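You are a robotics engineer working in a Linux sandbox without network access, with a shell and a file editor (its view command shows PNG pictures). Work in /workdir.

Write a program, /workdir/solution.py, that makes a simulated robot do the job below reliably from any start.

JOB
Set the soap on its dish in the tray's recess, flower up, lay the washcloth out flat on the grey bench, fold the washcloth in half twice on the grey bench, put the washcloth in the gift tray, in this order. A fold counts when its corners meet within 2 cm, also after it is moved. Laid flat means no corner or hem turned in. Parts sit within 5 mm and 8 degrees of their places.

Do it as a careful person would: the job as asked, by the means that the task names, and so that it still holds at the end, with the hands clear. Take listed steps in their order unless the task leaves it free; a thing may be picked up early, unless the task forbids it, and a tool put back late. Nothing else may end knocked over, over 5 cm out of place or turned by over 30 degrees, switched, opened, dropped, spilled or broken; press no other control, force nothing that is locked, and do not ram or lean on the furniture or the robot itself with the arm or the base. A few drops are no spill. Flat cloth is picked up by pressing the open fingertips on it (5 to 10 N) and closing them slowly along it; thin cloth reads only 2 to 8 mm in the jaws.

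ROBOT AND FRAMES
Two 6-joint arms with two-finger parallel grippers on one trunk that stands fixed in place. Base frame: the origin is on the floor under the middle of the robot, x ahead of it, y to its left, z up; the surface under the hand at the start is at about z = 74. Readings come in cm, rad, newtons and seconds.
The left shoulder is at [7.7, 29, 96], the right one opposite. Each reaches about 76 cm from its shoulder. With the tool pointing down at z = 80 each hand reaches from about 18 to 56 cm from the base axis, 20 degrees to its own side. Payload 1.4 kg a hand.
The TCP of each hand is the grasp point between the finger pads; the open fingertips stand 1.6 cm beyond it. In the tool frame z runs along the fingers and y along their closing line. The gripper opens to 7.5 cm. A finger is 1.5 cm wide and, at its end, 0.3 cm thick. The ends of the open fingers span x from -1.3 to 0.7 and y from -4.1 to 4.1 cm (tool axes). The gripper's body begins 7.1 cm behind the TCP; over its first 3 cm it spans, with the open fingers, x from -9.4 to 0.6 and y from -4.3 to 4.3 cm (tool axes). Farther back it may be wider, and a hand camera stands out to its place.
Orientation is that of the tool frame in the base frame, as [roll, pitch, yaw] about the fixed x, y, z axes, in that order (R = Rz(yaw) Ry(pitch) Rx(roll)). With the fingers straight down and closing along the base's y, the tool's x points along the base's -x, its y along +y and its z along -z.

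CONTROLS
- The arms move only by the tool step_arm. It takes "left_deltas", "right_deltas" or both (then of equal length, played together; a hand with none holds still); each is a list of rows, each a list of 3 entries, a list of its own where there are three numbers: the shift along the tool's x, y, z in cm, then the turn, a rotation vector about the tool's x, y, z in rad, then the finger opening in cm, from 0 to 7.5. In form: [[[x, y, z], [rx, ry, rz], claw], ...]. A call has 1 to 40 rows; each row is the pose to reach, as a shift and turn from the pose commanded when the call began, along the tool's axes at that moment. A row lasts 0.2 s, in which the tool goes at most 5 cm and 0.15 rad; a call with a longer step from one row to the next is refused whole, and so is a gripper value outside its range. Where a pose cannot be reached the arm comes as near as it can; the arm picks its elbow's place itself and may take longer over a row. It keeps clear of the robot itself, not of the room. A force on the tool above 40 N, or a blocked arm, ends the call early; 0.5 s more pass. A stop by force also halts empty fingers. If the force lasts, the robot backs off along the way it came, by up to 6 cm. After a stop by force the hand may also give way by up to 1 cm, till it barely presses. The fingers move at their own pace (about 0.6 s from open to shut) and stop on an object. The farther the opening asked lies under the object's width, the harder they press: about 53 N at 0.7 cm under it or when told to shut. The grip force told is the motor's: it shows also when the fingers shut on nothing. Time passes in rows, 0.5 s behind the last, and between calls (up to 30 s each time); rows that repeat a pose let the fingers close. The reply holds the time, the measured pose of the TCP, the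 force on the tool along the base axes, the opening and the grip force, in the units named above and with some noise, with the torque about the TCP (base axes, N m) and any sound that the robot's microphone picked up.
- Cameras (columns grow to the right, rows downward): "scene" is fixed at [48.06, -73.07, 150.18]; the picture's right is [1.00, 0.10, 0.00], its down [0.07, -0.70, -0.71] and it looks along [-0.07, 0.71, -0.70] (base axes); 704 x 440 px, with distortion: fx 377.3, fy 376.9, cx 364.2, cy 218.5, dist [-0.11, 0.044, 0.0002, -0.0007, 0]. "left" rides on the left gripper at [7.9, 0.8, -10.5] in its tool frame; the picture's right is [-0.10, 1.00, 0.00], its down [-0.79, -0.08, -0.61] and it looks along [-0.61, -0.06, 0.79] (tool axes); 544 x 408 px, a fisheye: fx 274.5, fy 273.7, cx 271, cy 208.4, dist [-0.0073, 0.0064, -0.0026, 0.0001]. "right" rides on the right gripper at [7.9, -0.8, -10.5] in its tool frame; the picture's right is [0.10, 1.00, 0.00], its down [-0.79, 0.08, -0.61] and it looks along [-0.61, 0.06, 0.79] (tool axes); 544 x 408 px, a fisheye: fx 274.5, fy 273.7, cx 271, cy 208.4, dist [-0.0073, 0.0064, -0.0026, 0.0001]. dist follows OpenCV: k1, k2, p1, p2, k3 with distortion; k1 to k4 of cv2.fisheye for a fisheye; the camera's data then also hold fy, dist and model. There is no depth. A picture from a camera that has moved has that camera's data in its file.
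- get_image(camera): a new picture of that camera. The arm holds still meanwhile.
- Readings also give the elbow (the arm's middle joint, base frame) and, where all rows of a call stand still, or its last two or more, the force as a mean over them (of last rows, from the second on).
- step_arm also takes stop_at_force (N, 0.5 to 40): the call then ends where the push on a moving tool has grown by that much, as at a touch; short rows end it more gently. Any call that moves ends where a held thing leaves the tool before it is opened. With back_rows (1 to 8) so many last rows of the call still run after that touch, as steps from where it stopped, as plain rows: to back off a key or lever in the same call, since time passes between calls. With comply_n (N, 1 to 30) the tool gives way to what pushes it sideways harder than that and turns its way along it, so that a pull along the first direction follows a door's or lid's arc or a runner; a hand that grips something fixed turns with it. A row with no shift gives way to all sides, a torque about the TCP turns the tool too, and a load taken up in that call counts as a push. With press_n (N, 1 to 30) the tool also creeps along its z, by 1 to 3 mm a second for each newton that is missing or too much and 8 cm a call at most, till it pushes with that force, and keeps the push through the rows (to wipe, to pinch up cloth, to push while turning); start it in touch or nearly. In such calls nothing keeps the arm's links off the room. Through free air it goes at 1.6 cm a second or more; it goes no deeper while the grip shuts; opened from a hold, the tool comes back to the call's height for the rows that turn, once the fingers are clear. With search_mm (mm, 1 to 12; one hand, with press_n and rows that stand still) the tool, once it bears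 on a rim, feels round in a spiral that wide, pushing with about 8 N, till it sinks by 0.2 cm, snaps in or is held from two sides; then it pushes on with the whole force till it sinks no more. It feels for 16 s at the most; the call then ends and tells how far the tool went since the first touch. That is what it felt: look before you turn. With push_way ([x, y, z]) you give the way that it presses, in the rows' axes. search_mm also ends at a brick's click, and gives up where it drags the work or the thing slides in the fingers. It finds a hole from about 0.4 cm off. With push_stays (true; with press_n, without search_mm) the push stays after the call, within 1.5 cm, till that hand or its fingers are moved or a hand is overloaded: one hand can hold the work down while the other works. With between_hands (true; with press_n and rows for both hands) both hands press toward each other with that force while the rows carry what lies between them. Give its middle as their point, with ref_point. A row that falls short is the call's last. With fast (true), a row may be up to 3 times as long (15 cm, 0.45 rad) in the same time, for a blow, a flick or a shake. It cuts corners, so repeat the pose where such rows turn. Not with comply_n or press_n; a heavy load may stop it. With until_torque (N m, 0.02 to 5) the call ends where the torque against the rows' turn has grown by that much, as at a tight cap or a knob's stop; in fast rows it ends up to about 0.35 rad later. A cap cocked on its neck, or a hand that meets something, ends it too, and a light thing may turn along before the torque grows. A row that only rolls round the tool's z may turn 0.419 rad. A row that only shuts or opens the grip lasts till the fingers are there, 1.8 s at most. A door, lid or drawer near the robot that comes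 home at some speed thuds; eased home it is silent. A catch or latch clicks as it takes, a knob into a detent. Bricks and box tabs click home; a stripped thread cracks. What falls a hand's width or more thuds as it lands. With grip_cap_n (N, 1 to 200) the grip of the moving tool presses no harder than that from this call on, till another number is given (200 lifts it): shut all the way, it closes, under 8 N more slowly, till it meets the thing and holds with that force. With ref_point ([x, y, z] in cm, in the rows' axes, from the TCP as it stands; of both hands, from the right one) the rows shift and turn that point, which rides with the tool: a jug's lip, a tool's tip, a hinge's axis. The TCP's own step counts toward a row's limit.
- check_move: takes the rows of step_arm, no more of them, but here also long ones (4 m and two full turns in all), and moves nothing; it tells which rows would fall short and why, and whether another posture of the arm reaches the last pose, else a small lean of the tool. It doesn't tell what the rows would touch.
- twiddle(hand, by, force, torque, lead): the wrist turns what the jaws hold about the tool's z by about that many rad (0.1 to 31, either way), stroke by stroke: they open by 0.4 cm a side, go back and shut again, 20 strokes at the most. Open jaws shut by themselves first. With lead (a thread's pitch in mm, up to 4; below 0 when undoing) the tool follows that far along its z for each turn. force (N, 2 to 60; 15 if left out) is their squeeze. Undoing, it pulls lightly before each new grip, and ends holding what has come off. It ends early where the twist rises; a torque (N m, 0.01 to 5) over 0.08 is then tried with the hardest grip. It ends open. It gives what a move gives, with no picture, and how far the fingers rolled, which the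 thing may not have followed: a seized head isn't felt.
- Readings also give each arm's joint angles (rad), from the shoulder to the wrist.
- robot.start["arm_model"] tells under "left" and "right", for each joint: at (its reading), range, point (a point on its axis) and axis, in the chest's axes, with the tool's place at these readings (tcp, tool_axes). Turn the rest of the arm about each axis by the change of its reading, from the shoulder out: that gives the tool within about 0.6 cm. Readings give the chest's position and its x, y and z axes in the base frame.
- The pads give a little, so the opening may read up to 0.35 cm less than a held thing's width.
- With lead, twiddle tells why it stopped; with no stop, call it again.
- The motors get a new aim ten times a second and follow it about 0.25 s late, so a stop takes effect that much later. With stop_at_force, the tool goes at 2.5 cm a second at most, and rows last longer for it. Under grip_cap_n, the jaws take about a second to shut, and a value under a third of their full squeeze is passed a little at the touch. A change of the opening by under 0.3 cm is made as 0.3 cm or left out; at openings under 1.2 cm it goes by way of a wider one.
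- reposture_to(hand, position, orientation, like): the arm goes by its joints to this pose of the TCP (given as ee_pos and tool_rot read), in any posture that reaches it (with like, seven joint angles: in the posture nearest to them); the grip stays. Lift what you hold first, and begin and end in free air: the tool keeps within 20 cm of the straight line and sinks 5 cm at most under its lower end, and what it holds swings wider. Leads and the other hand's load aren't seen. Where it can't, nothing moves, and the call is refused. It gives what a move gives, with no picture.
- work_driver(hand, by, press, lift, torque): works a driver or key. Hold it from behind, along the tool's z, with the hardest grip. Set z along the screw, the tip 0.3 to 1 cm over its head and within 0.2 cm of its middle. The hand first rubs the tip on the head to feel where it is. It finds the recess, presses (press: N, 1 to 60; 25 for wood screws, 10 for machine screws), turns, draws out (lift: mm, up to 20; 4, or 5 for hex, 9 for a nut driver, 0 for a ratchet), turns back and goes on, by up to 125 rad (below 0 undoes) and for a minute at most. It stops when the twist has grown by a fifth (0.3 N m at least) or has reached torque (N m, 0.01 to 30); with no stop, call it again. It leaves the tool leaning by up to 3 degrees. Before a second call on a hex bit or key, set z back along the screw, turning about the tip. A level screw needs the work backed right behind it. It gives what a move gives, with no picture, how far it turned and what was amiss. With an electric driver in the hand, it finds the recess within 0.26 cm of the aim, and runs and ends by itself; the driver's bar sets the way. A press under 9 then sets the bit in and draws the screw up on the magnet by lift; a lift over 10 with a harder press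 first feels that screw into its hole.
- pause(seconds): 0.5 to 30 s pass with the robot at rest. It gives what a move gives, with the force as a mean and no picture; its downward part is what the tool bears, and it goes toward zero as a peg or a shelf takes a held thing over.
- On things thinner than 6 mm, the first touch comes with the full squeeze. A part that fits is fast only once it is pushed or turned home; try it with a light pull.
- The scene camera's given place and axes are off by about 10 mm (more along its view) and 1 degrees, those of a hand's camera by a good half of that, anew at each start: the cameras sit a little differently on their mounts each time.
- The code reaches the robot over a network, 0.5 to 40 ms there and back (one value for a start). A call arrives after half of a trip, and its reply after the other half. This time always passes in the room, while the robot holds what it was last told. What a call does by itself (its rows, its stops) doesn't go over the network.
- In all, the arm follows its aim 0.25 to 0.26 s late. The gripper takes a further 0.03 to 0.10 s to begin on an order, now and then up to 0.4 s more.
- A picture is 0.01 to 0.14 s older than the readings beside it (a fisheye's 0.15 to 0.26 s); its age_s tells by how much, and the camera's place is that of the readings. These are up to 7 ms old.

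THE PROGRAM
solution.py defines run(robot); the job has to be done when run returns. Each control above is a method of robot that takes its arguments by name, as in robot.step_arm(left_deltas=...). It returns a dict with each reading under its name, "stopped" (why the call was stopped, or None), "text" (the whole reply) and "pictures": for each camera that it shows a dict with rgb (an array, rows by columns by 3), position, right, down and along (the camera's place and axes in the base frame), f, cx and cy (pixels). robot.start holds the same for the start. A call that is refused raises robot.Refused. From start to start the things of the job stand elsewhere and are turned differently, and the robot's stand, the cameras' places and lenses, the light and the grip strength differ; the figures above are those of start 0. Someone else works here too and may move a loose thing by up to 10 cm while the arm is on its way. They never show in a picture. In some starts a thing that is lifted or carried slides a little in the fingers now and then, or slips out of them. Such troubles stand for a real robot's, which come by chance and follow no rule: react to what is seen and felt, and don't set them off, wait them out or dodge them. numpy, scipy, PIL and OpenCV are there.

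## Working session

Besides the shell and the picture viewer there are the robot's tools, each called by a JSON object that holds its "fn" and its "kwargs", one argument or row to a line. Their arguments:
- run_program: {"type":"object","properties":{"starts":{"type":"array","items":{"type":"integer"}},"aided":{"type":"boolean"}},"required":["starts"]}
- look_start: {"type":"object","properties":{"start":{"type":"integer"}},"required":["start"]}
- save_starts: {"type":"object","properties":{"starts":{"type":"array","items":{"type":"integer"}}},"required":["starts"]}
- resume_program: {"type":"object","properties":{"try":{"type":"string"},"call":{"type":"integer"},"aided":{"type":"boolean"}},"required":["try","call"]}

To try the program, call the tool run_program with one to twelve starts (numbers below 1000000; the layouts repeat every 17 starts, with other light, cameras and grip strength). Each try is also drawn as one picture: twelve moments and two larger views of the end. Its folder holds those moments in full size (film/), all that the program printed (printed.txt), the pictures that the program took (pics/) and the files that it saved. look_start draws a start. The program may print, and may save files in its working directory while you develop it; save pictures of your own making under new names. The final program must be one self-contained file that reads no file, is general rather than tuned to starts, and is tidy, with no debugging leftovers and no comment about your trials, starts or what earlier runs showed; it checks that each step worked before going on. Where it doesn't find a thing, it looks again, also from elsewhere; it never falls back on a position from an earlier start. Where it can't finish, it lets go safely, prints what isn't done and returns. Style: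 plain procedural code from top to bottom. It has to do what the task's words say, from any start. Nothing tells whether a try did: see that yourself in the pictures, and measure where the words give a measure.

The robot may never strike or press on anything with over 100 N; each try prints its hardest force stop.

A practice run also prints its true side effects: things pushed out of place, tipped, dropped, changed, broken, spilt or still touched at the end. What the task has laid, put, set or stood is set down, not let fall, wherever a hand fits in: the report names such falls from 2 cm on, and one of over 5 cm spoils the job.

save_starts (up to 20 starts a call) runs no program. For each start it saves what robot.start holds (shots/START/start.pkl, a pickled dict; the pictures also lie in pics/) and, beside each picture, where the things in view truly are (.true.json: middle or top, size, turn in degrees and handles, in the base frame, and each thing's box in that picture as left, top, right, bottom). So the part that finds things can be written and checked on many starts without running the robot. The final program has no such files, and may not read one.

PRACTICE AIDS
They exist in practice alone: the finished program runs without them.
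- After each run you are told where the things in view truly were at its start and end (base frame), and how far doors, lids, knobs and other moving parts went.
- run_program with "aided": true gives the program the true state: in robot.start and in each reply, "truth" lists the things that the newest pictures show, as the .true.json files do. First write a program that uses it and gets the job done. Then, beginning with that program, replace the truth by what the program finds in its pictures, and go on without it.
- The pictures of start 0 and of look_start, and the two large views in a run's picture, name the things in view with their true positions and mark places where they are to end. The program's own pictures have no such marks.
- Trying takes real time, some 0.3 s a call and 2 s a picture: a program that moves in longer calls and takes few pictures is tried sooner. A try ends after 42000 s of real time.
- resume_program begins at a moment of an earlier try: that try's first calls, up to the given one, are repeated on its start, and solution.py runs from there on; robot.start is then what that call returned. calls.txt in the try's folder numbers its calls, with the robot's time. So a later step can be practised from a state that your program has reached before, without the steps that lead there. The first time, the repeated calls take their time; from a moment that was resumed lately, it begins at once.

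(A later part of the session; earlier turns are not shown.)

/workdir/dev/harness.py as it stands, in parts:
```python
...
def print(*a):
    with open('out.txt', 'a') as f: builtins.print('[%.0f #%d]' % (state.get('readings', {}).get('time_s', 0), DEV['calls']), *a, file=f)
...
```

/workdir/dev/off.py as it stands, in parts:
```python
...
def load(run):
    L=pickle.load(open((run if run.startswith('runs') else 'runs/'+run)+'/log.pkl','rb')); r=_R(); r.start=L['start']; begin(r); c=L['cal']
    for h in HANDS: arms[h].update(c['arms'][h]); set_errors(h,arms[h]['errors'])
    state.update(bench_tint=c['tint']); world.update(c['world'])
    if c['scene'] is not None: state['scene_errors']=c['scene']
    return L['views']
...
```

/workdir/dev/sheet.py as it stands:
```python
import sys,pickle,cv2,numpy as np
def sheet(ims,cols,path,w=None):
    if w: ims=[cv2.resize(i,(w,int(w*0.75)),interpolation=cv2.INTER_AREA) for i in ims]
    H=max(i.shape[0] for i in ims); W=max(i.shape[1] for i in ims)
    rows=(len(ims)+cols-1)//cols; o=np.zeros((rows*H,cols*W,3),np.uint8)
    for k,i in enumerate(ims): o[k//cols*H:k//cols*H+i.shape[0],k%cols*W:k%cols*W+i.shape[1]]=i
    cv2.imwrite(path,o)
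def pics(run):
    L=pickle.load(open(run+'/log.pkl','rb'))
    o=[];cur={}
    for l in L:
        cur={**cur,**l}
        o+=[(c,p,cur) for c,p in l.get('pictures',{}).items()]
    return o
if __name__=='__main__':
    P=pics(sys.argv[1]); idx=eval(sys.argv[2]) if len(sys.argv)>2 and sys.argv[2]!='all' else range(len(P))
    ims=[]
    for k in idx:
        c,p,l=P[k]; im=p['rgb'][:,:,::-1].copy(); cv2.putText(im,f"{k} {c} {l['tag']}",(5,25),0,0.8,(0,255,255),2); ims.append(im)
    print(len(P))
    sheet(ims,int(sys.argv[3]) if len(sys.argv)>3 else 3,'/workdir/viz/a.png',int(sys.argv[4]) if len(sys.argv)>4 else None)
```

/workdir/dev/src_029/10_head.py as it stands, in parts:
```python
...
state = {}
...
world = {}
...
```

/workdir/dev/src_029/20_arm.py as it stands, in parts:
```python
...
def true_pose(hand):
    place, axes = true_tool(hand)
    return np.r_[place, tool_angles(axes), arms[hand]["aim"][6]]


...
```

View /workdir/runs/029_start309/film.png

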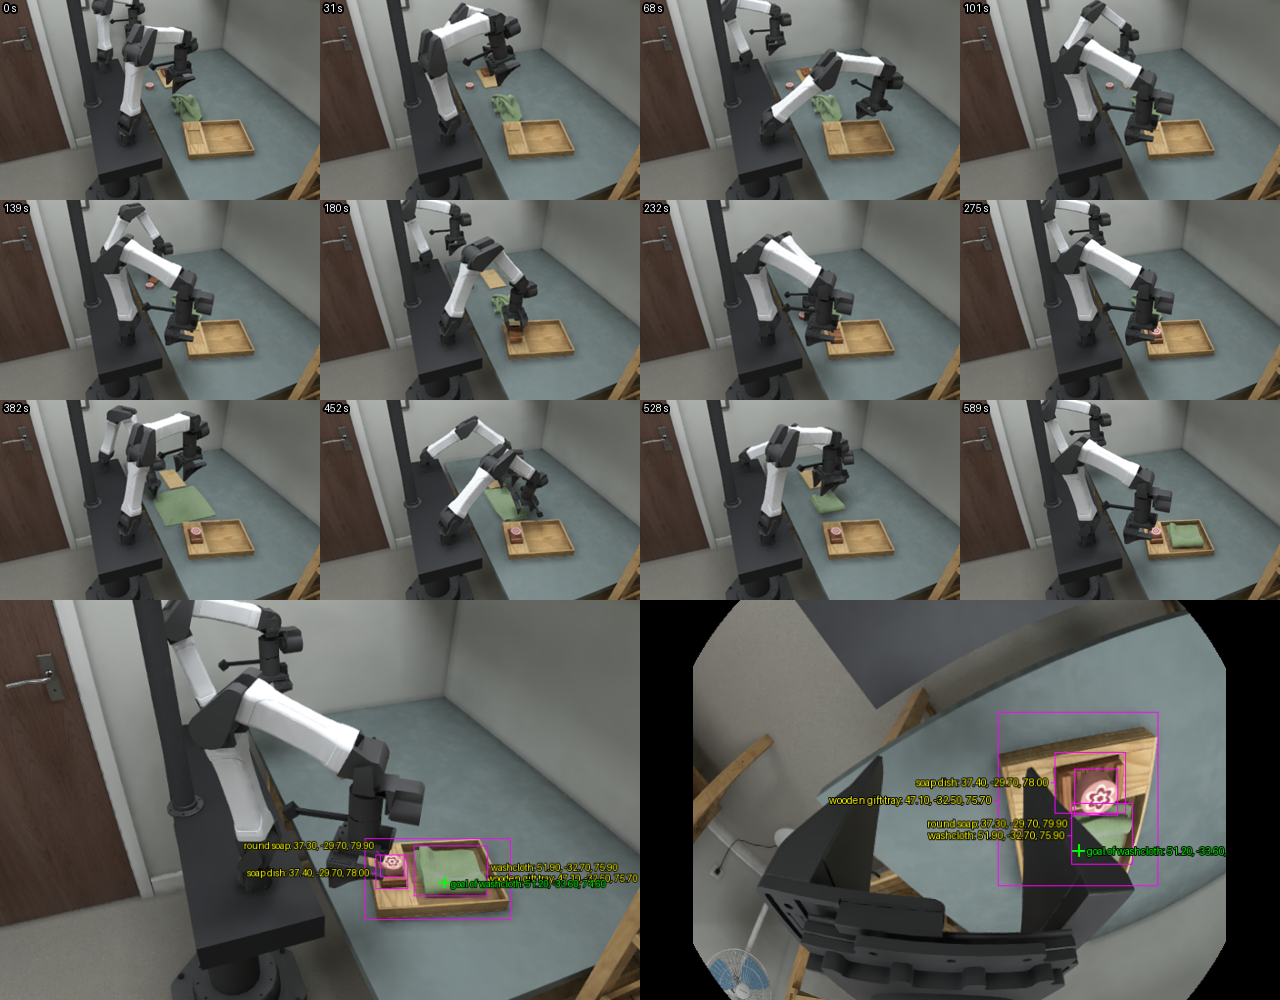

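```bash
cd /workdir; cat > /tmp/a.py <<'E'
import sys,glob,cv2; sys.path.insert(0,'/workdir/dev')
from sheet import sheet
ims=[]
for s in (309,305,312):
    fs=sorted(glob.glob(f'/workdir/runs/029_start{s}/pics/*.png'))
    for f in [fs[-9],fs[-8],fs[-7],fs[-6],fs[-3]][1:]:
        im=cv2.imread(f); cv2.putText(im,f"{s} {f[-13:]}",(3,14),0,.5,(0,255,255),1); ims.append(cv2.resize(im,(480,360)))
sheet(ims,4,'/workdir/viz/a.png')
E
python3 /tmp/a.py
```

```text
(no output)
```

View /workdir/viz/a.png

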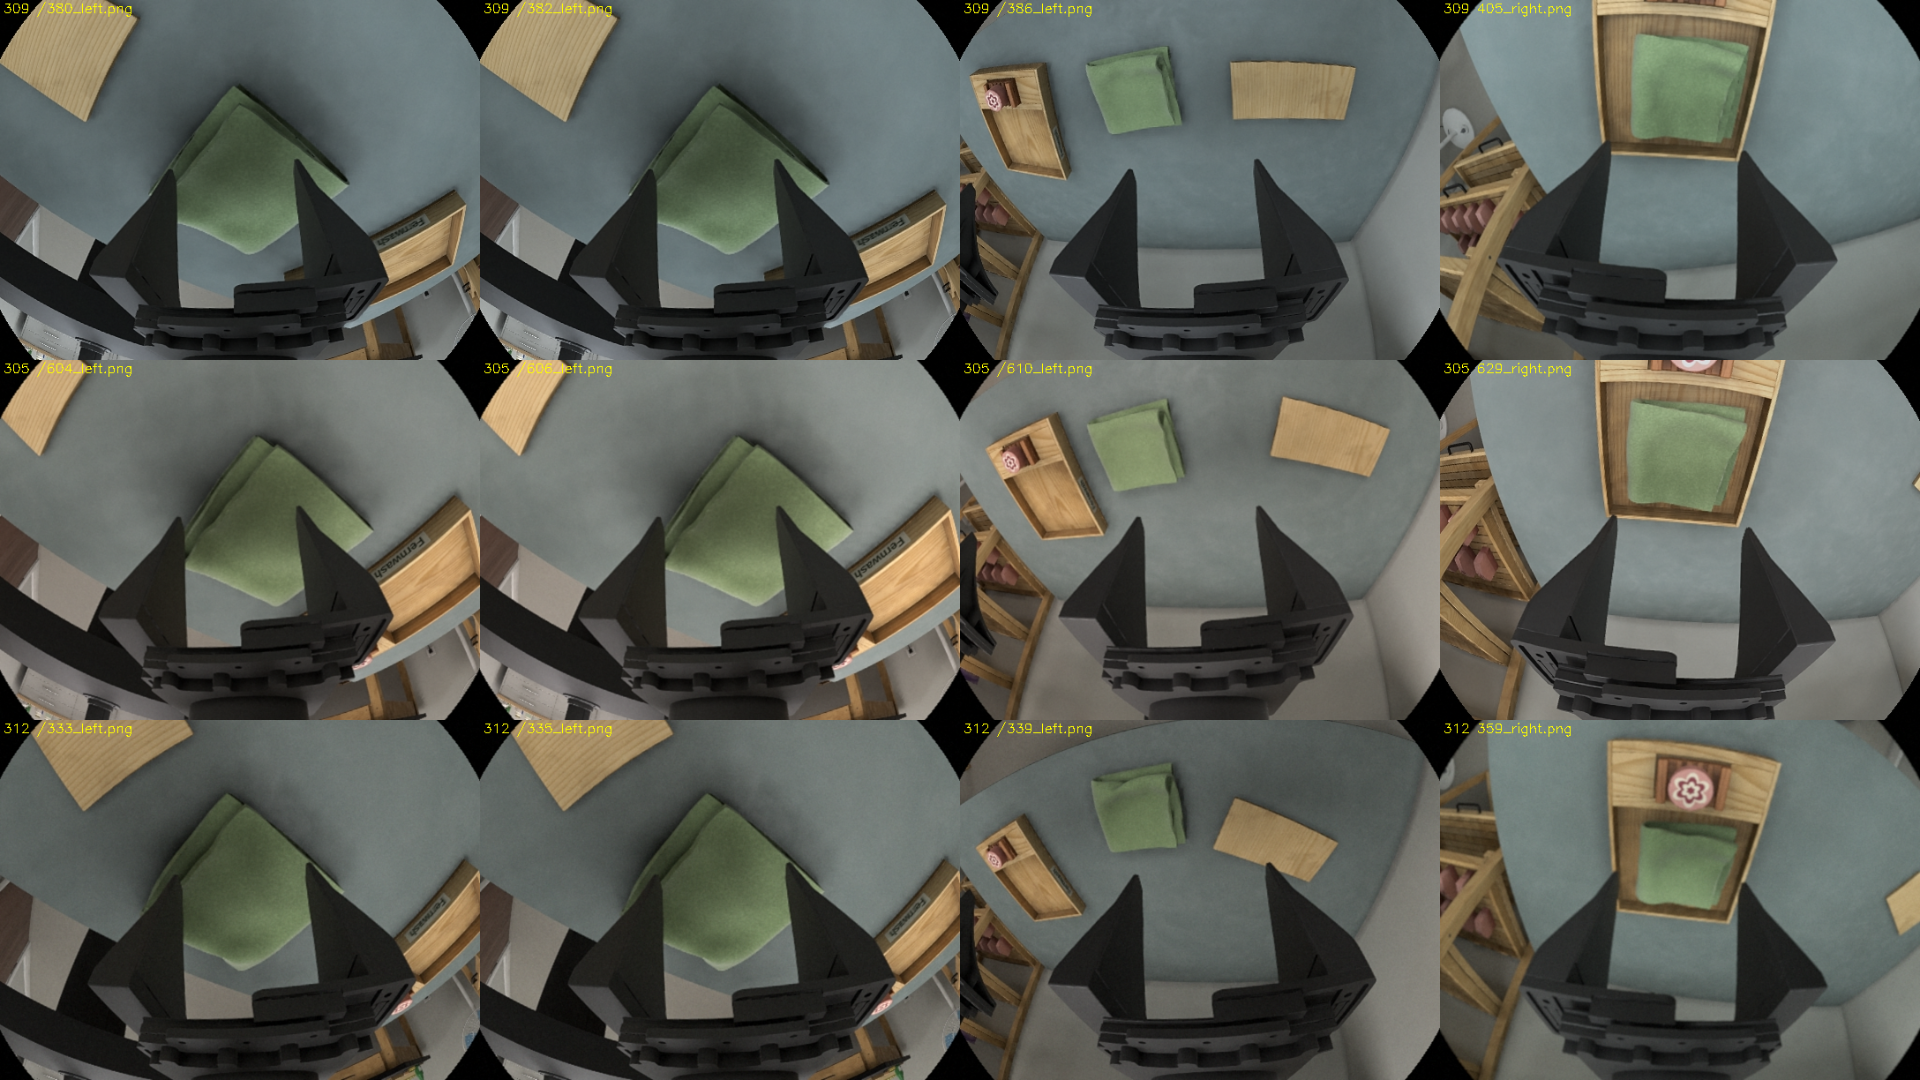

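```bash
cd /workdir; cat > dev/tr.py <<'E'
import sys,re; sys.path.insert(0,'/workdir/dev')
from off import *
for run in sum([sorted(glob.glob('runs/'+g)) for g in sys.argv[1].split(',')],[]):
    L=open(run+'/out.txt').read().splitlines(); V=load(run); log=pickle.load(open(run+'/log.pkl','rb'))['log']
    for i,l in enumerate(L):
        if 'FOLDED' in l:
            j=next((j for j in range(i,len(L)) if 'INTRAY' in L[j]),None)
            if j is None: continue
            f=lambda l:np.array(eval(re.search(r'\[\[.*?\]\]',l).group()))
            a,b=f(l),f(L[j]); sc=next(x for x in L[i:j] if 'scoop' in x); c=int(re.search(r'#(\d+)',sc).group(1))
            rs=[r for k,t,r in log if c-3<=k<=c+3]; r=[r for k,t,r in log if k==c-1][0]; r0=[r for k,t,r in log if k==c-2][0]
            state['readings']=r; p=true_pose('right'); state['readings']=r0; p0=true_pose('right')
            e=[e for e in V if e['call']<c and 'washcloth' in e['truth']][-1]; A=min(e['truth']['washcloth']['own_corners'],key=lambda q:q[2])
            print(run[5:],'gap',sc.split()[-1],[r['right_finger_gap'] for r in rs[3:]],'dy',(b-a)[:,1].round(1),'dx',(b-a)[:,0].round(1),'pose',(p[:3]-A).round(1),p[3:6].round(),'from',(p0[:2]-A[:2]).round(1),'tray',round(world['tray'][3]),'D',a[2,:2],b[2,:2])
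E
python3 dev/tr.py '024*,025*'
```

```text
024_start0 gap 1.34 [1.34, 1.22, 1.2] dy [-0.2 -0.3 -0.3] dx [0.  0.1 0.7] pose [-6.4 -8.8  0.4] [-7. 31. 23.] from [ -8.  -12.5] tray -7 D [-0.4  1.6] [0.3 1.3]
024_start10 gap 1.27 [1.27, 1.25, 1.23] dy [0.3 0.1 0.1] dx [-0.4 -0.2 -0.3] pose [ -6.5 -10.1   0.5] [ 1. -2. 22.] from [ -6.1 -13.1] tray -2 D [-0.   1.2] [-0.3  1.3]
024_start11 gap 1.33 [1.33, 1.26, 1.26] dy [0.5 0.5 0.6] dx [0.1 0.3 0.4] pose [-7.  -9.6  0.3] [ 1. -1. 22.] from [ -6.7 -12.8] tray 7 D [-0.5  0.2] [-0.1  0.8]
024_start13 gap 1.3 [1.3, 1.17, 1.17] dy [0.3 0.1 0.1] dx [-0.5 -0.2 -0.1] pose [-6.5 -9.3  0.4] [-1.  3. 22.] from [ -6.4 -12.7] tray 6 D [0.1 1.1] [-0.   1.2]
024_start14 gap 1.42 [1.42, 1.28, 1.28] dy [ 0.1 -0.3 -0.2] dx [0.1 0.2 0.2] pose [-6.2 -9.3  0.1] [ 1.  6. 22.] from [ -6.2 -12.4] tray 7 D [-0.4  0.7] [-0.2  0.5]
024_start2 gap 1.33 [1.33, 1.26, 1.26] dy [ 0.1 -0.2 -0.1] dx [ 0.   0.  -0.1] pose [-6.8 -9.7  0.4] [-1.  3. 22.] from [ -6.7 -12.7] tray 1 D [-1.  1.] [-1.1  0.9]
024_start3 gap 1.15 [1.15, 1.15, 1.15] dy [0.9 0.7 0.6] dx [0.1 0.2 0.4] pose [-7.  -9.1  0.3] [-2. 10. 22.] from [ -7.3 -12.4] tray -15 D [-0.7  0.4] [-0.3  1. ]
024_start4 gap 1.21 [1.21, 1.17, 1.13] dy [ 0.4  0.1 -0.3] dx [-0.1  0.1  0.3] pose [-6.  -9.2  0.5] [-1. 19. 22.] from [ -6.9 -12.7] tray -13 D [-0.7  1. ] [-0.4  0.7]
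024_start6 gap 1.33 [1.33, 1.29, 1.29] dy [0.1 0.3 0.3] dx [-0.2  0.3  0.6] pose [-5.8 -8.7 -0. ] [-6. 31. 23.] from [ -7.2 -12.1] tray 7 D [0.3 0.8] [0.9 1.1]
024_start7 gap 1.21 [1.21, 1.14, 1.12] dy [ 0.3  0.  -0.2] dx [0.  0.  0.1] pose [-6.  -9.4  0.5] [ 2.  7. 22.] from [ -5.9 -12.5] tray -6 D [0.1 0.9] [0.2 0.7]
024_start8 gap 1.12 [1.12, 1.12, 1.12] dy [0.5 0.2 0.4] dx [ 0.  -0.2  0.3] pose [-5.6 -9.1  0.2] [-1. 24. 23.] from [ -6.5 -12.6] tray 22 D [0.1 0.6] [0.4 1. ]
024_start9 gap 1.42 [1.42, 1.35, 1.35] dy [ 0.1 -0.2 -0.2] dx [ 0.  -0.1  0.1] pose [ -6.9 -10.    0.4] [-1. -1. 22.] from [ -6.7 -13. ] tray -1 D [0.1 1. ] [0.2 0.8]
025_start102 gap 1.34 [1.34, 1.21, 1.21, 1.21] dy [-0.3  0.  -0.1] dx [-0.2 -0.2  0.1] pose [-5.3 -9.5  0.5] [-2. 32. 23.] from [ -6.5 -13.2] tray -7 D [0.  1.8] [0.1 1.7]
025_start103 gap 1.07 [1.07, 1.07, 1.04, 1.07] dy [1.2 0.8 0.9] dx [0.6 0.7 0.7] pose [-6.1 -9.8  0.5] [ 3.  3. 22.] from [ -5.8 -12.9] tray 15 D [-0.6 -0. ] [0.1 0.9]
025_start106 gap 1.32 [1.32, 1.26, 1.26, 1.26] dy [0.5 0.4 0.4] dx [0.2 0.4 0.4] pose [-5.9 -9.   0.5] [ 2. 17. 22.] from [ -6.2 -12.3] tray -13 D [-1.5  0.3] [-1.1  0.7]
025_start107 gap 1.22 [1.22, 1.19, 1.19, 1.19] dy [ 0.4  0.2 -0.1] dx [-0.3 -0.3 -0.4] pose [ -5.2 -10.2   0.4] [ 3.  3. 22.] from [ -5.  -13.3] tray 0 D [0.6 1.4] [0.2 1.3]
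025_start108 gap 1.25 [1.25, 1.2, 1.2, 1.2] dy [0.4 0.4 0.4] dx [0.  0.4 0.6] pose [-5.1 -9.2  0.3] [ 0. 28. 22.] from [ -6.2 -12.7] tray 7 D [0.1 0.9] [0.7 1.3]
025_start110 gap 1.23 [1.23, 1.19, 1.15, 1.19] dy [ 0.3 -0.5 -0.3] dx [0.2 0.3 0.4] pose [-5.5 -9.2  0.4] [ 2. 23. 23.] from [ -6.  -12.8] tray 22 D [-0.2  0.5] [0.2 0.2]
025_start114 gap 1.1 [1.1, 1.06, 1.06, 1.1] dy [1.2 1.4 1.4] dx [0.  0.1 0.5] pose [-5.5 -9.1  0.6] [-1. 21. 23.] from [ -6.2 -12.6] tray -5 D [-0.2  0.3] [0.3 1.7]
025_start115 gap 1.44 [1.44, 1.29, 1.29, 1.29] dy [0.2 0.2 0.2] dx [0.1 0.5 0.7] pose [ -6.7 -10.    0.3] [ 2.  3. 22.] from [ -6.5 -13. ] tray 6 D [-1.4  0.2] [-0.7  0.4]
025_start116 gap 1.24 [1.24, 1.19, 1.17, 1.17] dy [ 0.2 -0.2 -0.5] dx [0.1 0.4 0.7] pose [-6.5 -9.3  0.3] [ 0.  6. 22.] from [ -6.5 -12.5] tray 7 D [-0.1  0.7] [0.6 0.2]
025_start116 gap 1.33 [1.33, 1.29, 1.29, 1.29] dy [ 0.  -0.2 -0.1] dx [0.2 0.2 0.5] pose [-6.7 -9.3  0.2] [-2.  5. 22.] from [ -6.8 -12.3] tray 7 D [0.1 0.5] [0.6 0.4]
025_start117 gap 1.03 [1.03, 0.91, 0.91, 0.91] dy [0.6 0.7 1. ] dx [-0.4 -0.2  0.2] pose [-6.7 -9.1  0.5] [-2. 10. 22.] from [ -6.9 -12.4] tray -11 D [-1.5 -0.2] [-1.3  0.8]
025_start118 gap 1.29 [1.29, 1.17, 1.17, 1.16] dy [ 0.2  0.  -0.2] dx [0.3 0.5 0.4] pose [ -5.9 -10.4   0.4] [ 2. 12. 21.] from [ -6.  -13.5] tray 1 D [-0.7  0.9] [-0.3  0.7]
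```

```bash
cd /workdir; cat > /tmp/a.py <<'E'
import sys,glob,cv2; sys.path.insert(0,'/workdir/dev')
from sheet import sheet
ims=[]
for f in sorted(glob.glob(f'/workdir/runs/029_start309/pics/*scene.png')):
    im=cv2.resize(cv2.imread(f)[120:300,290:500],None,fx=1.7,fy=1.7); cv2.putText(im,f"{f[-13:]}",(3,14),0,.5,(0,255,255),1); ims.append(im)
sheet(ims,5,'/workdir/viz/a.png')
E
python3 /tmp/a.py; ls runs/029_start309/pics/*.png | xargs -n1 basename | tr '\n' ' '
```

```text
000_left.png 000_right.png 000_scene.png 002_scene.png 005_left.png 007_right.png 008_scene.png 011_left.png 015_left.png 019_left.png 022_left.png 026_left.png 030_left.png 033_left.png 037_left.png 040_left.png 045_right.png 049_right.png 053_right.png 056_right.png 060_right.png 064_right.png 067_right.png 071_right.png 074_right.png 077_scene.png 080_left.png 083_scene.png 086_left.png 091_left.png 104_scene.png 105_scene.png 108_left.png 113_left.png 116_left.png 127_left.png 134_scene.png 135_scene.png 138_left.png 143_right.png 155_right.png 165_right.png 169_right.png 171_scene.png 172_scene.png 175_left.png 179_left.png 189_left.png 197_scene.png 198_scene.png 201_left.png 205_right.png 215_right.png 225_right.png 228_right.png 229_scene.png 231_scene.png 234_left.png 236_right.png 249_left.png 264_left.png 267_left.png 284_left.png 286_right.png 289_left.png 297_right.png 312_left.png 314_right.png 317_left.png 324_right.png 330_left.png 332_right.png 347_left.png 349_right.png 354_right.png 366_left.png 380_left.png 382_left.png 386_left.png 388_right.png 391_scene.png 405_right.png 408_right.png 411_right.png 
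```

View /workdir/viz/a.png

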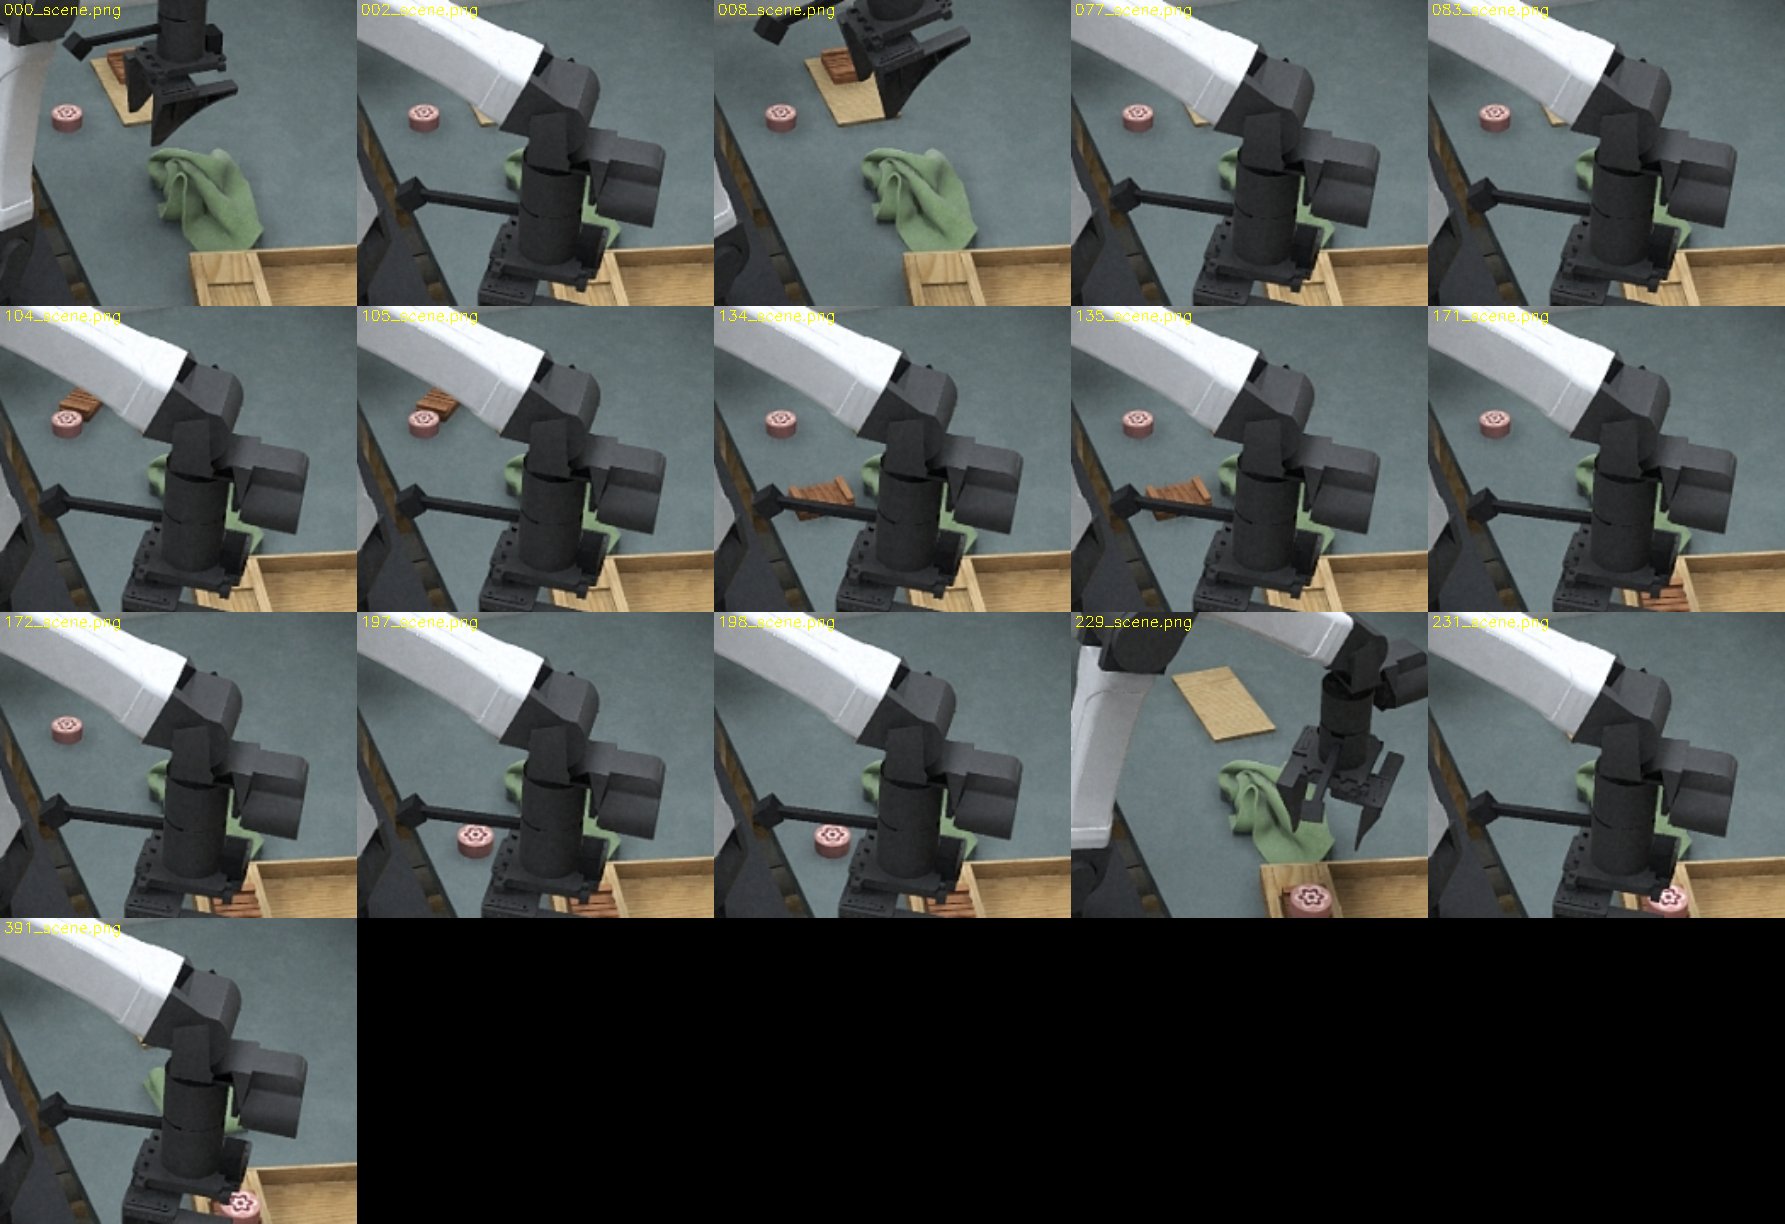

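```bash
cd /workdir; cat > /tmp/a.py <<'E'
import sys,glob,cv2; sys.path.insert(0,'/workdir/dev')
from sheet import sheet
ims=[]
for n in ('080','086','091','108','113','116'):
    f=f'/workdir/runs/029_start309/pics/{n}_left.png'
    im=cv2.imread(f); cv2.putText(im,f"{f[-13:]}",(3,14),0,.5,(0,255,255),1); ims.append(im)
sheet(ims,3,'/workdir/viz/a.png')
E
python3 /tmp/a.py; sed -n 66,95p runs/029_start309/calls.txt | tr '\n' ';'
```

```text
66 89.5 s step_arm;67 90.6 s pause;68 90.6 s get_image;69 93.3 s step_arm;70 93.3 s get_image;71 94.9 s step_arm;72 95.9 s pause;73 95.9 s get_image;74 97.5 s step_arm;75 101.4 s step_arm;76 102.4 s pause;77 102.4 s get_image;78 103.6 s step_arm;79 104.7 s step_arm;80 106.2 s step_arm;81 107.3 s pause;82 108.2 s step_arm;83 110.5 s step_arm;84 117.0 s step_arm;85 118.8 s step_arm;86 119.9 s step_arm;87 122.6 s step_arm;88 122.7 s get_image;89 124.4 s get_image;90 126.0 s step_arm;91 127.1 s pause;92 127.1 s get_image;93 128.7 s step_arm;94 131.5 s step_arm;95 132.5 s pause;
```

View /workdir/viz/a.png

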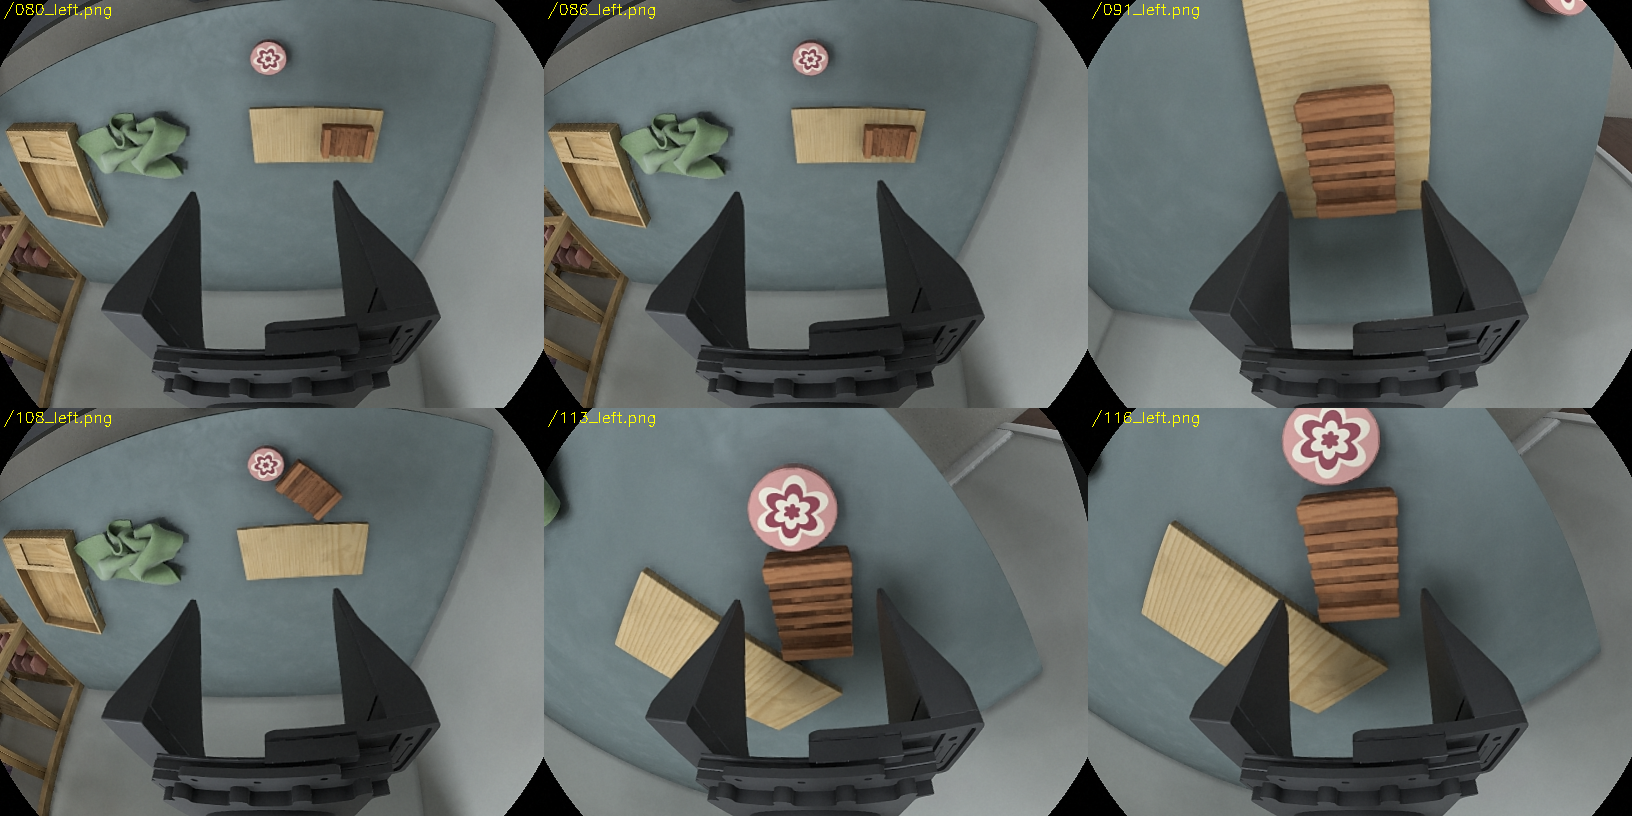

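```bash
cd /workdir; md5sum solution.py; wc -l solution.py src/*; cat src/80_fold.py
```

```text
22a3d77865bb141e8d5640f8d156afd9  solution.py
  2005 solution.py
    54 src/10_head.py
   364 src/20_arm.py
   216 src/30_cam.py
   151 src/40_cal.py
   162 src/45_find.py
   325 src/50_things.py
   140 src/60_cloth.py
   356 src/70_spread.py
   237 src/80_fold.py
  4010 total

# ---------------------------------------------------------------- folding the cloth and laying it in

# A hem that is let go comes to lie this much beyond its depth in the jaws. The first fold is laid askew by
# about half of what the inner layer gains on the outer one in the second.
HEM_FALL, FIRST_SKEW = {"left": 0.85, "right": 1.35}, 0.7
END_DEPTH, END_ASIDE, END_FALL = 4.6, 6.5, -0.5
CREASE_DEPTH, CREASE_AHEAD = 5.5, 0.5
HALF = CLOTH_SIDE / 2

# The held crease's way into the tray: how far short of its place, and how high over the floor.
TRAY_WAY = ((14.5, 7.2), (9.0, 6.2), (3.0, 4.6), (0.5, 3.4), (-0.6, 2.0))


def sight_corner(hand, ways):
    """The corner that the held hem is to come down on."""
    shape = seen_shape([look(hand)], BENCH_Z + 0.2)
    low = shape["points"][shape["seen"] & (length(shape["points"] - aim_of(hand)[:2]) < 20)]
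    fit = fit_corner(shape, low[np.argmin(low @ (ways[0] + ways[1]))], ways) if len(low) else None
    if fit is None:
        raise Mishap("the corner to fold onto is not seen")
    return fit[0]


def top_corner(view, corner, ways):
    """The corner of a stack's top layer, whose face is lighter than the layers that show beyond its edges."""
    light = np.log(cv2.GaussianBlur(view["gray"], (0, 0), 1.0) + 5)
    slants, along, depths = np.meshgrid(np.linspace(-0.3, 0.3, 13), np.linspace(0.5, 3.5, 16),
                                        np.arange(-3.0, 4.0, 0.1), indexing="ij")
    for way, inward in (ways, ways[::-1]) * 2:
        points = corner + along[..., None] * way + (depths + slants * along)[..., None] * inward
        pixels = project(view, np.insert(points, 2, BENCH_Z + 2.4, -1))
        rise = np.median(gaussian_filter1d(sample(light, pixels), 1.2, order=1), 1).max(0)
        edges = (rise > max(0.006, rise.max() / 4)) & (rise >= np.roll(rise, 1)) & (rise > np.roll(rise, -1))
        if edges.any():
            corner = corner + depths[0, 0, edges][-1] * inward
    return corner


def corners_apart(hand, lowest, ways):
    """How far the lowest, the outermost and the top corner of a stack lie from one another."""
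    outermost, *ways = sight_from_outside(hand, lowest, ways)
    corners = np.array([lowest, outermost, top_corner(look(hand), outermost, ways)])
    return length(corners[:, None] - corners).max()


def fold_in_half(corners, leeway):
    """Folds the near edge onto the far one, with both hands. Gives the corners of the doubled cloth."""
    ahead, left = sheet_axes(corners)
    take_near_corners(corners)
    far = corners[2:, 0].mean() - 5
    back = np.clip(far - max(world["front"] + 19, 49), 0, aim_of("left")[0] - 26)
    lifted = {hand: pose_at(aim_of(hand)[:2] - back * ahead, 83, *aim_of(hand)[3:5]) for hand in HANDS}
    carry({hand: [pose, shifted(pose, np.r_[(far - back - 11 - pose[0]) * ahead, -1])]
           for hand, pose in lifted.items()}, step=1.5)
    targets = [sight_corner(hand, (-ahead, -SIDE[hand] * left)) for hand in HANDS]
    left = unit(targets[0] - targets[1])
    ahead = -across(left)
    middle = np.mean(targets, 0) - HEM_DEPTH * ahead + FIRST_SKEW * left
    width = length(aim_of("left")[:2] - aim_of("right")[:2])
    paths = {hand: [pose_at(middle + SIDE[hand] * width / 2 * left - (HEM_FALL[hand] + short) * ahead, z,
                            heading(ahead) - 90 * SIDE[hand], HEM_PITCH)
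                    for short, z in ((2.5, 80), (0.5, 77.5), (0, 75.6))] for hand in HANDS}
    carry(paths, step=1.2)
    arrive({hand: path[-1] for hand, path in paths.items()})
    let_go({hand: ahead for hand in HANDS})
    world["corner"] = targets[1]
    for hand, target in zip(HANDS, targets):
        pat(hand, target + FIRST_SKEW * left, unit(-ahead - SIDE[hand] * left), BENCH_Z + 1.0)
    corners, sides, strays, blunt = measure_sheet(middle - 4 * ahead, BENCH_Z + 0.5)
    print(f"folded once with sides {sides.round(1)}, straying {strays:.1f} cm, blunt by {blunt:.1f} cm")
    excess = np.abs(sides - [HALF + 0.3, CLOTH_SIDE + 1.1] * 2) - [1.1, 1.4, 1.1, 1.4]
    if max(*excess, blunt - 1.7) > leeway:
        raise Mishap("the first fold is not true")
    return corners


def fold_again(corners, leeway):
    """Folds the right end onto the left one, with the right hand. Gives the corners of the stack."""
    ahead, left = sheet_axes(corners)
    park("left")
    back = max(corners[3, 1] - max(find_lane()[1] + HALF + 7.5, 8), 0)
    last = corners[3] - (back + END_DEPTH - 2) * left - (END_ASIDE - 1) * ahead
    last = pitched("right", pose_at(last, 76, heading(ahead)))
    pitch = 30 if last is None else last[4]
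    take_edge("right", corners[2], left, -ahead, END_ASIDE, heading(ahead), pitch, layers=2, depth=END_DEPTH)
    pose = pose_at(aim_of("right")[:2] - back * left, 83, *aim_of("right")[3:5])
    carry({"right": [pose]}, step=1.5)
    world["corner"], right, _ = sight_from_outside("left", corners[3] - (back + 1.0) * left, (-left, -ahead))
    park("left")
    ahead = across(right)
    goal = world["corner"] + (END_DEPTH + END_FALL) * right - END_ASIDE * ahead
    stations = ((12, 82.5), (2.5, 80.5), (0.5, 78), (0, 76.3))
    path = [pose_at(goal + short * right, z, heading(ahead), pose[4]) for short, z in stations]
    carry({"right": path}, step=1.2)
    arrive({"right": path[-1]})
    let_go({"right": -right}, OPEN)
    move("right", pose_at([32, -18], 96, 0, opening=OPEN))
    pat("left", world["corner"], unit(right - ahead), BENCH_Z + 2.0)
    apart = corners_apart("left", world["corner"], (right, -ahead))
    corners, sides, _, _ = measure_sheet(world["corner"] + HALF / 2 * (right - ahead), BENCH_Z + 1.0)
    print(f"folded twice with sides {sides.round(1)} and corners {apart:.1f} cm apart")
    if np.abs(sides - HALF - 0.4).max() > 2.2 + leeway or apart > 2.3 + leeway:
        raise Mishap("the second fold is not true")
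    return corners


def lay_in_tray(corners, leeway):
    """Takes the stack by its crease and draws it over the tray's rim, so that its corners trail taut."""
    ahead, left = sheet_axes(corners)
    park(*HANDS)
    check_boxes()
    grip = np.array([CREASE_AHEAD, CREASE_DEPTH - HALF / 2 - 0.4])
    held = corners.mean(0) + grip @ [ahead, left]
    stations = [on_tray(COMPARTMENT + np.r_[grip + [0, short], z]) for short, z in TRAY_WAY]
    poses = [pose_at(held, BENCH_Z + 1.5, heading(ahead))] + [pose_at(place, *place[2:]) for place in stations]
    poses = [pitched("right", pose) for pose in poses]
    if any(pose is None for pose in poses):
        raise GiveUp("the tray is out of reach")
    pitch = max(pose[4] for pose in poses)
    travel("right", pose_at(held - 2 * left, BENCH_Z + 7.5, heading(ahead), pitch, opening=OPEN))
    if not scoop("right", held - CREASE_DEPTH * left, left, heading(ahead), pitch, 4, CREASE_DEPTH):
        raise Mishap("the folded washcloth was not taken whole")
    pitch = aim_of("right")[4]
    lifted = pose_at(held - 1.5 * left, stations[0][2], heading(ahead), pitch)
    carry({"right": [lifted] + [pose_at(place, *place[2:], pitch) for place in stations]}, step=1.3)
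    tray_left = across(towards(stations[-1][3]))
    press("right", 5, [aim_of("right")] * 8)
    let_go({"right": -tray_left}, 5.5)
    world["corner"] = on_tray(COMPARTMENT + [HALF / 2, HALF / 2, 0])[:2]
    check_in_tray(leeway)


def check_in_tray(leeway):
    """Looks down at the stack, from as near as the hand stays upright, and sees that it lies square inside."""
    middle = on_tray(COMPARTMENT)
    poses = [pose_at(placed(middle, [-back, 0, 0]), 96, middle[3], opening=OPEN) for back in np.arange(4.0, 16.0)]
    travel("right", next((pose for pose in poses if reachable("right", pose, 8.0)), poses[-1]))
    view = look("right")
    follow_box(view, "tray", TRAY_SIZE)
    shape = seen_shape([view], middle[2] + 1.2)
    corners = fit_sheet(shape)
    sides, strays, blunt = sheet_faults(shape, corners)
    print(f"laid in with sides {sides.round(1)}, straying {strays:.1f} cm, blunt by {blunt:.1f} cm")
    outside = beyond_box(corners, on_tray(COMPARTMENT), np.full(2, COMPARTMENT_SIDE)).max()
    if max(np.abs(sides - HALF - 0.8).max() - 2.7, outside - 0.8, blunt - 2.8) > leeway:
        raise Mishap("the folded washcloth does not lie neatly in the tray")


# ---------------------------------------------------------------- the job

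THING_MOVES, CLOTH_ATTEMPTS, LATEST_ATTEMPT = 14, 6, 2400


def free_hands():
    """Lowers what the hands still hold to the bench, lets go and draws them back."""
    for hand in filter(holds_solid, HANDS):
        put_down_here(hand)
    holding = [hand for hand in HANDS if LEAST_OPENING[1] < opening_of(hand) <= 2.2]
    for hand in HANDS:
        if hand not in holding:
            set_opening(hand, OPEN)
            park(hand)
    if holding:
        middle = find_lane()[0]
        width = min(length(aim_of("left")[:2] - aim_of("right")[:2]) - 3, 24) if len(holding) == 2 else 0.0
        for z in (max(aim_of(holding[0])[2], 88), BENCH_Z + 3):
            goals = {hand: pose_at([world["front"] + 16, middle + SIDE[hand] * width / 2], z, *aim_of(hand)[3:5])
                     for hand in holding}
            for _ in range(3):
                if not move_both(goals, step=2.0):
                    break
                come_to_rest(holding[0])
        play({hand: [opened(aim_of(hand), OPEN)] * 3 for hand in holding})
        park(*holding)


def put_in_tray(thing):
    """Brings the dish into the recess, or the soap onto the dish, by as many moves as that takes."""
    state["failed"] = []
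    for _ in range(THING_MOVES):
        try:
            place = find_thing(thing)
            if place is None:
                uncover(thing)
            elif move_toward_tray(thing, place):
                return
        except Mishap as mishap:
            print(f"starting over with the {thing}: {mishap}")
            free_hands()
    raise GiveUp(f"the {thing} would not sit in its place")


def pack_cloth():
    """Spreads, folds and packs the cloth, and starts over where a check fails; each time a little less strictly."""
    for attempt in range(CLOTH_ATTEMPTS):
        leeway = 0.2 * attempt
        try:
            corners = fold_in_half(lay_flat(), leeway)
            lay_in_tray(fold_again(corners, leeway), leeway)
            return
        except Mishap as mishap:
            print(f"starting over with the washcloth: {mishap}")
            free_hands()
        if state["readings"]["time_s"] > LATEST_ATTEMPT:
            break
    raise GiveUp("the washcloth would not come out right")


def do_job(to_do):
    """Does the steps in their order, striking each from the list, and at last sees that the soap has stayed put."""
    calibrate()
    put_in_tray("dish")
    to_do.pop(0)
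    put_in_tray("soap")
    soap = to_do.pop(0)
    pack_cloth()
    cloth = to_do.pop(0)
    if not seated("soap", within=0.55):
        to_do += [soap, cloth]
        put_in_tray("soap")
        to_do.pop(0)
        check_in_tray(leeway=1.0)
        to_do.pop(0)


def run(robot):
    begin(robot)
    to_do = ["dish in the recess", "soap on the dish, flower up", "washcloth laid flat, folded twice and in the tray"]
    try:
        try:
            do_job(to_do)
        finally:
            free_hands()
    except (GiveUp, Mishap, robot.Refused) as trouble:
        print(f"stopped: {trouble}")
    print("not done: " + "; ".join(to_do) if to_do else "all done")
```

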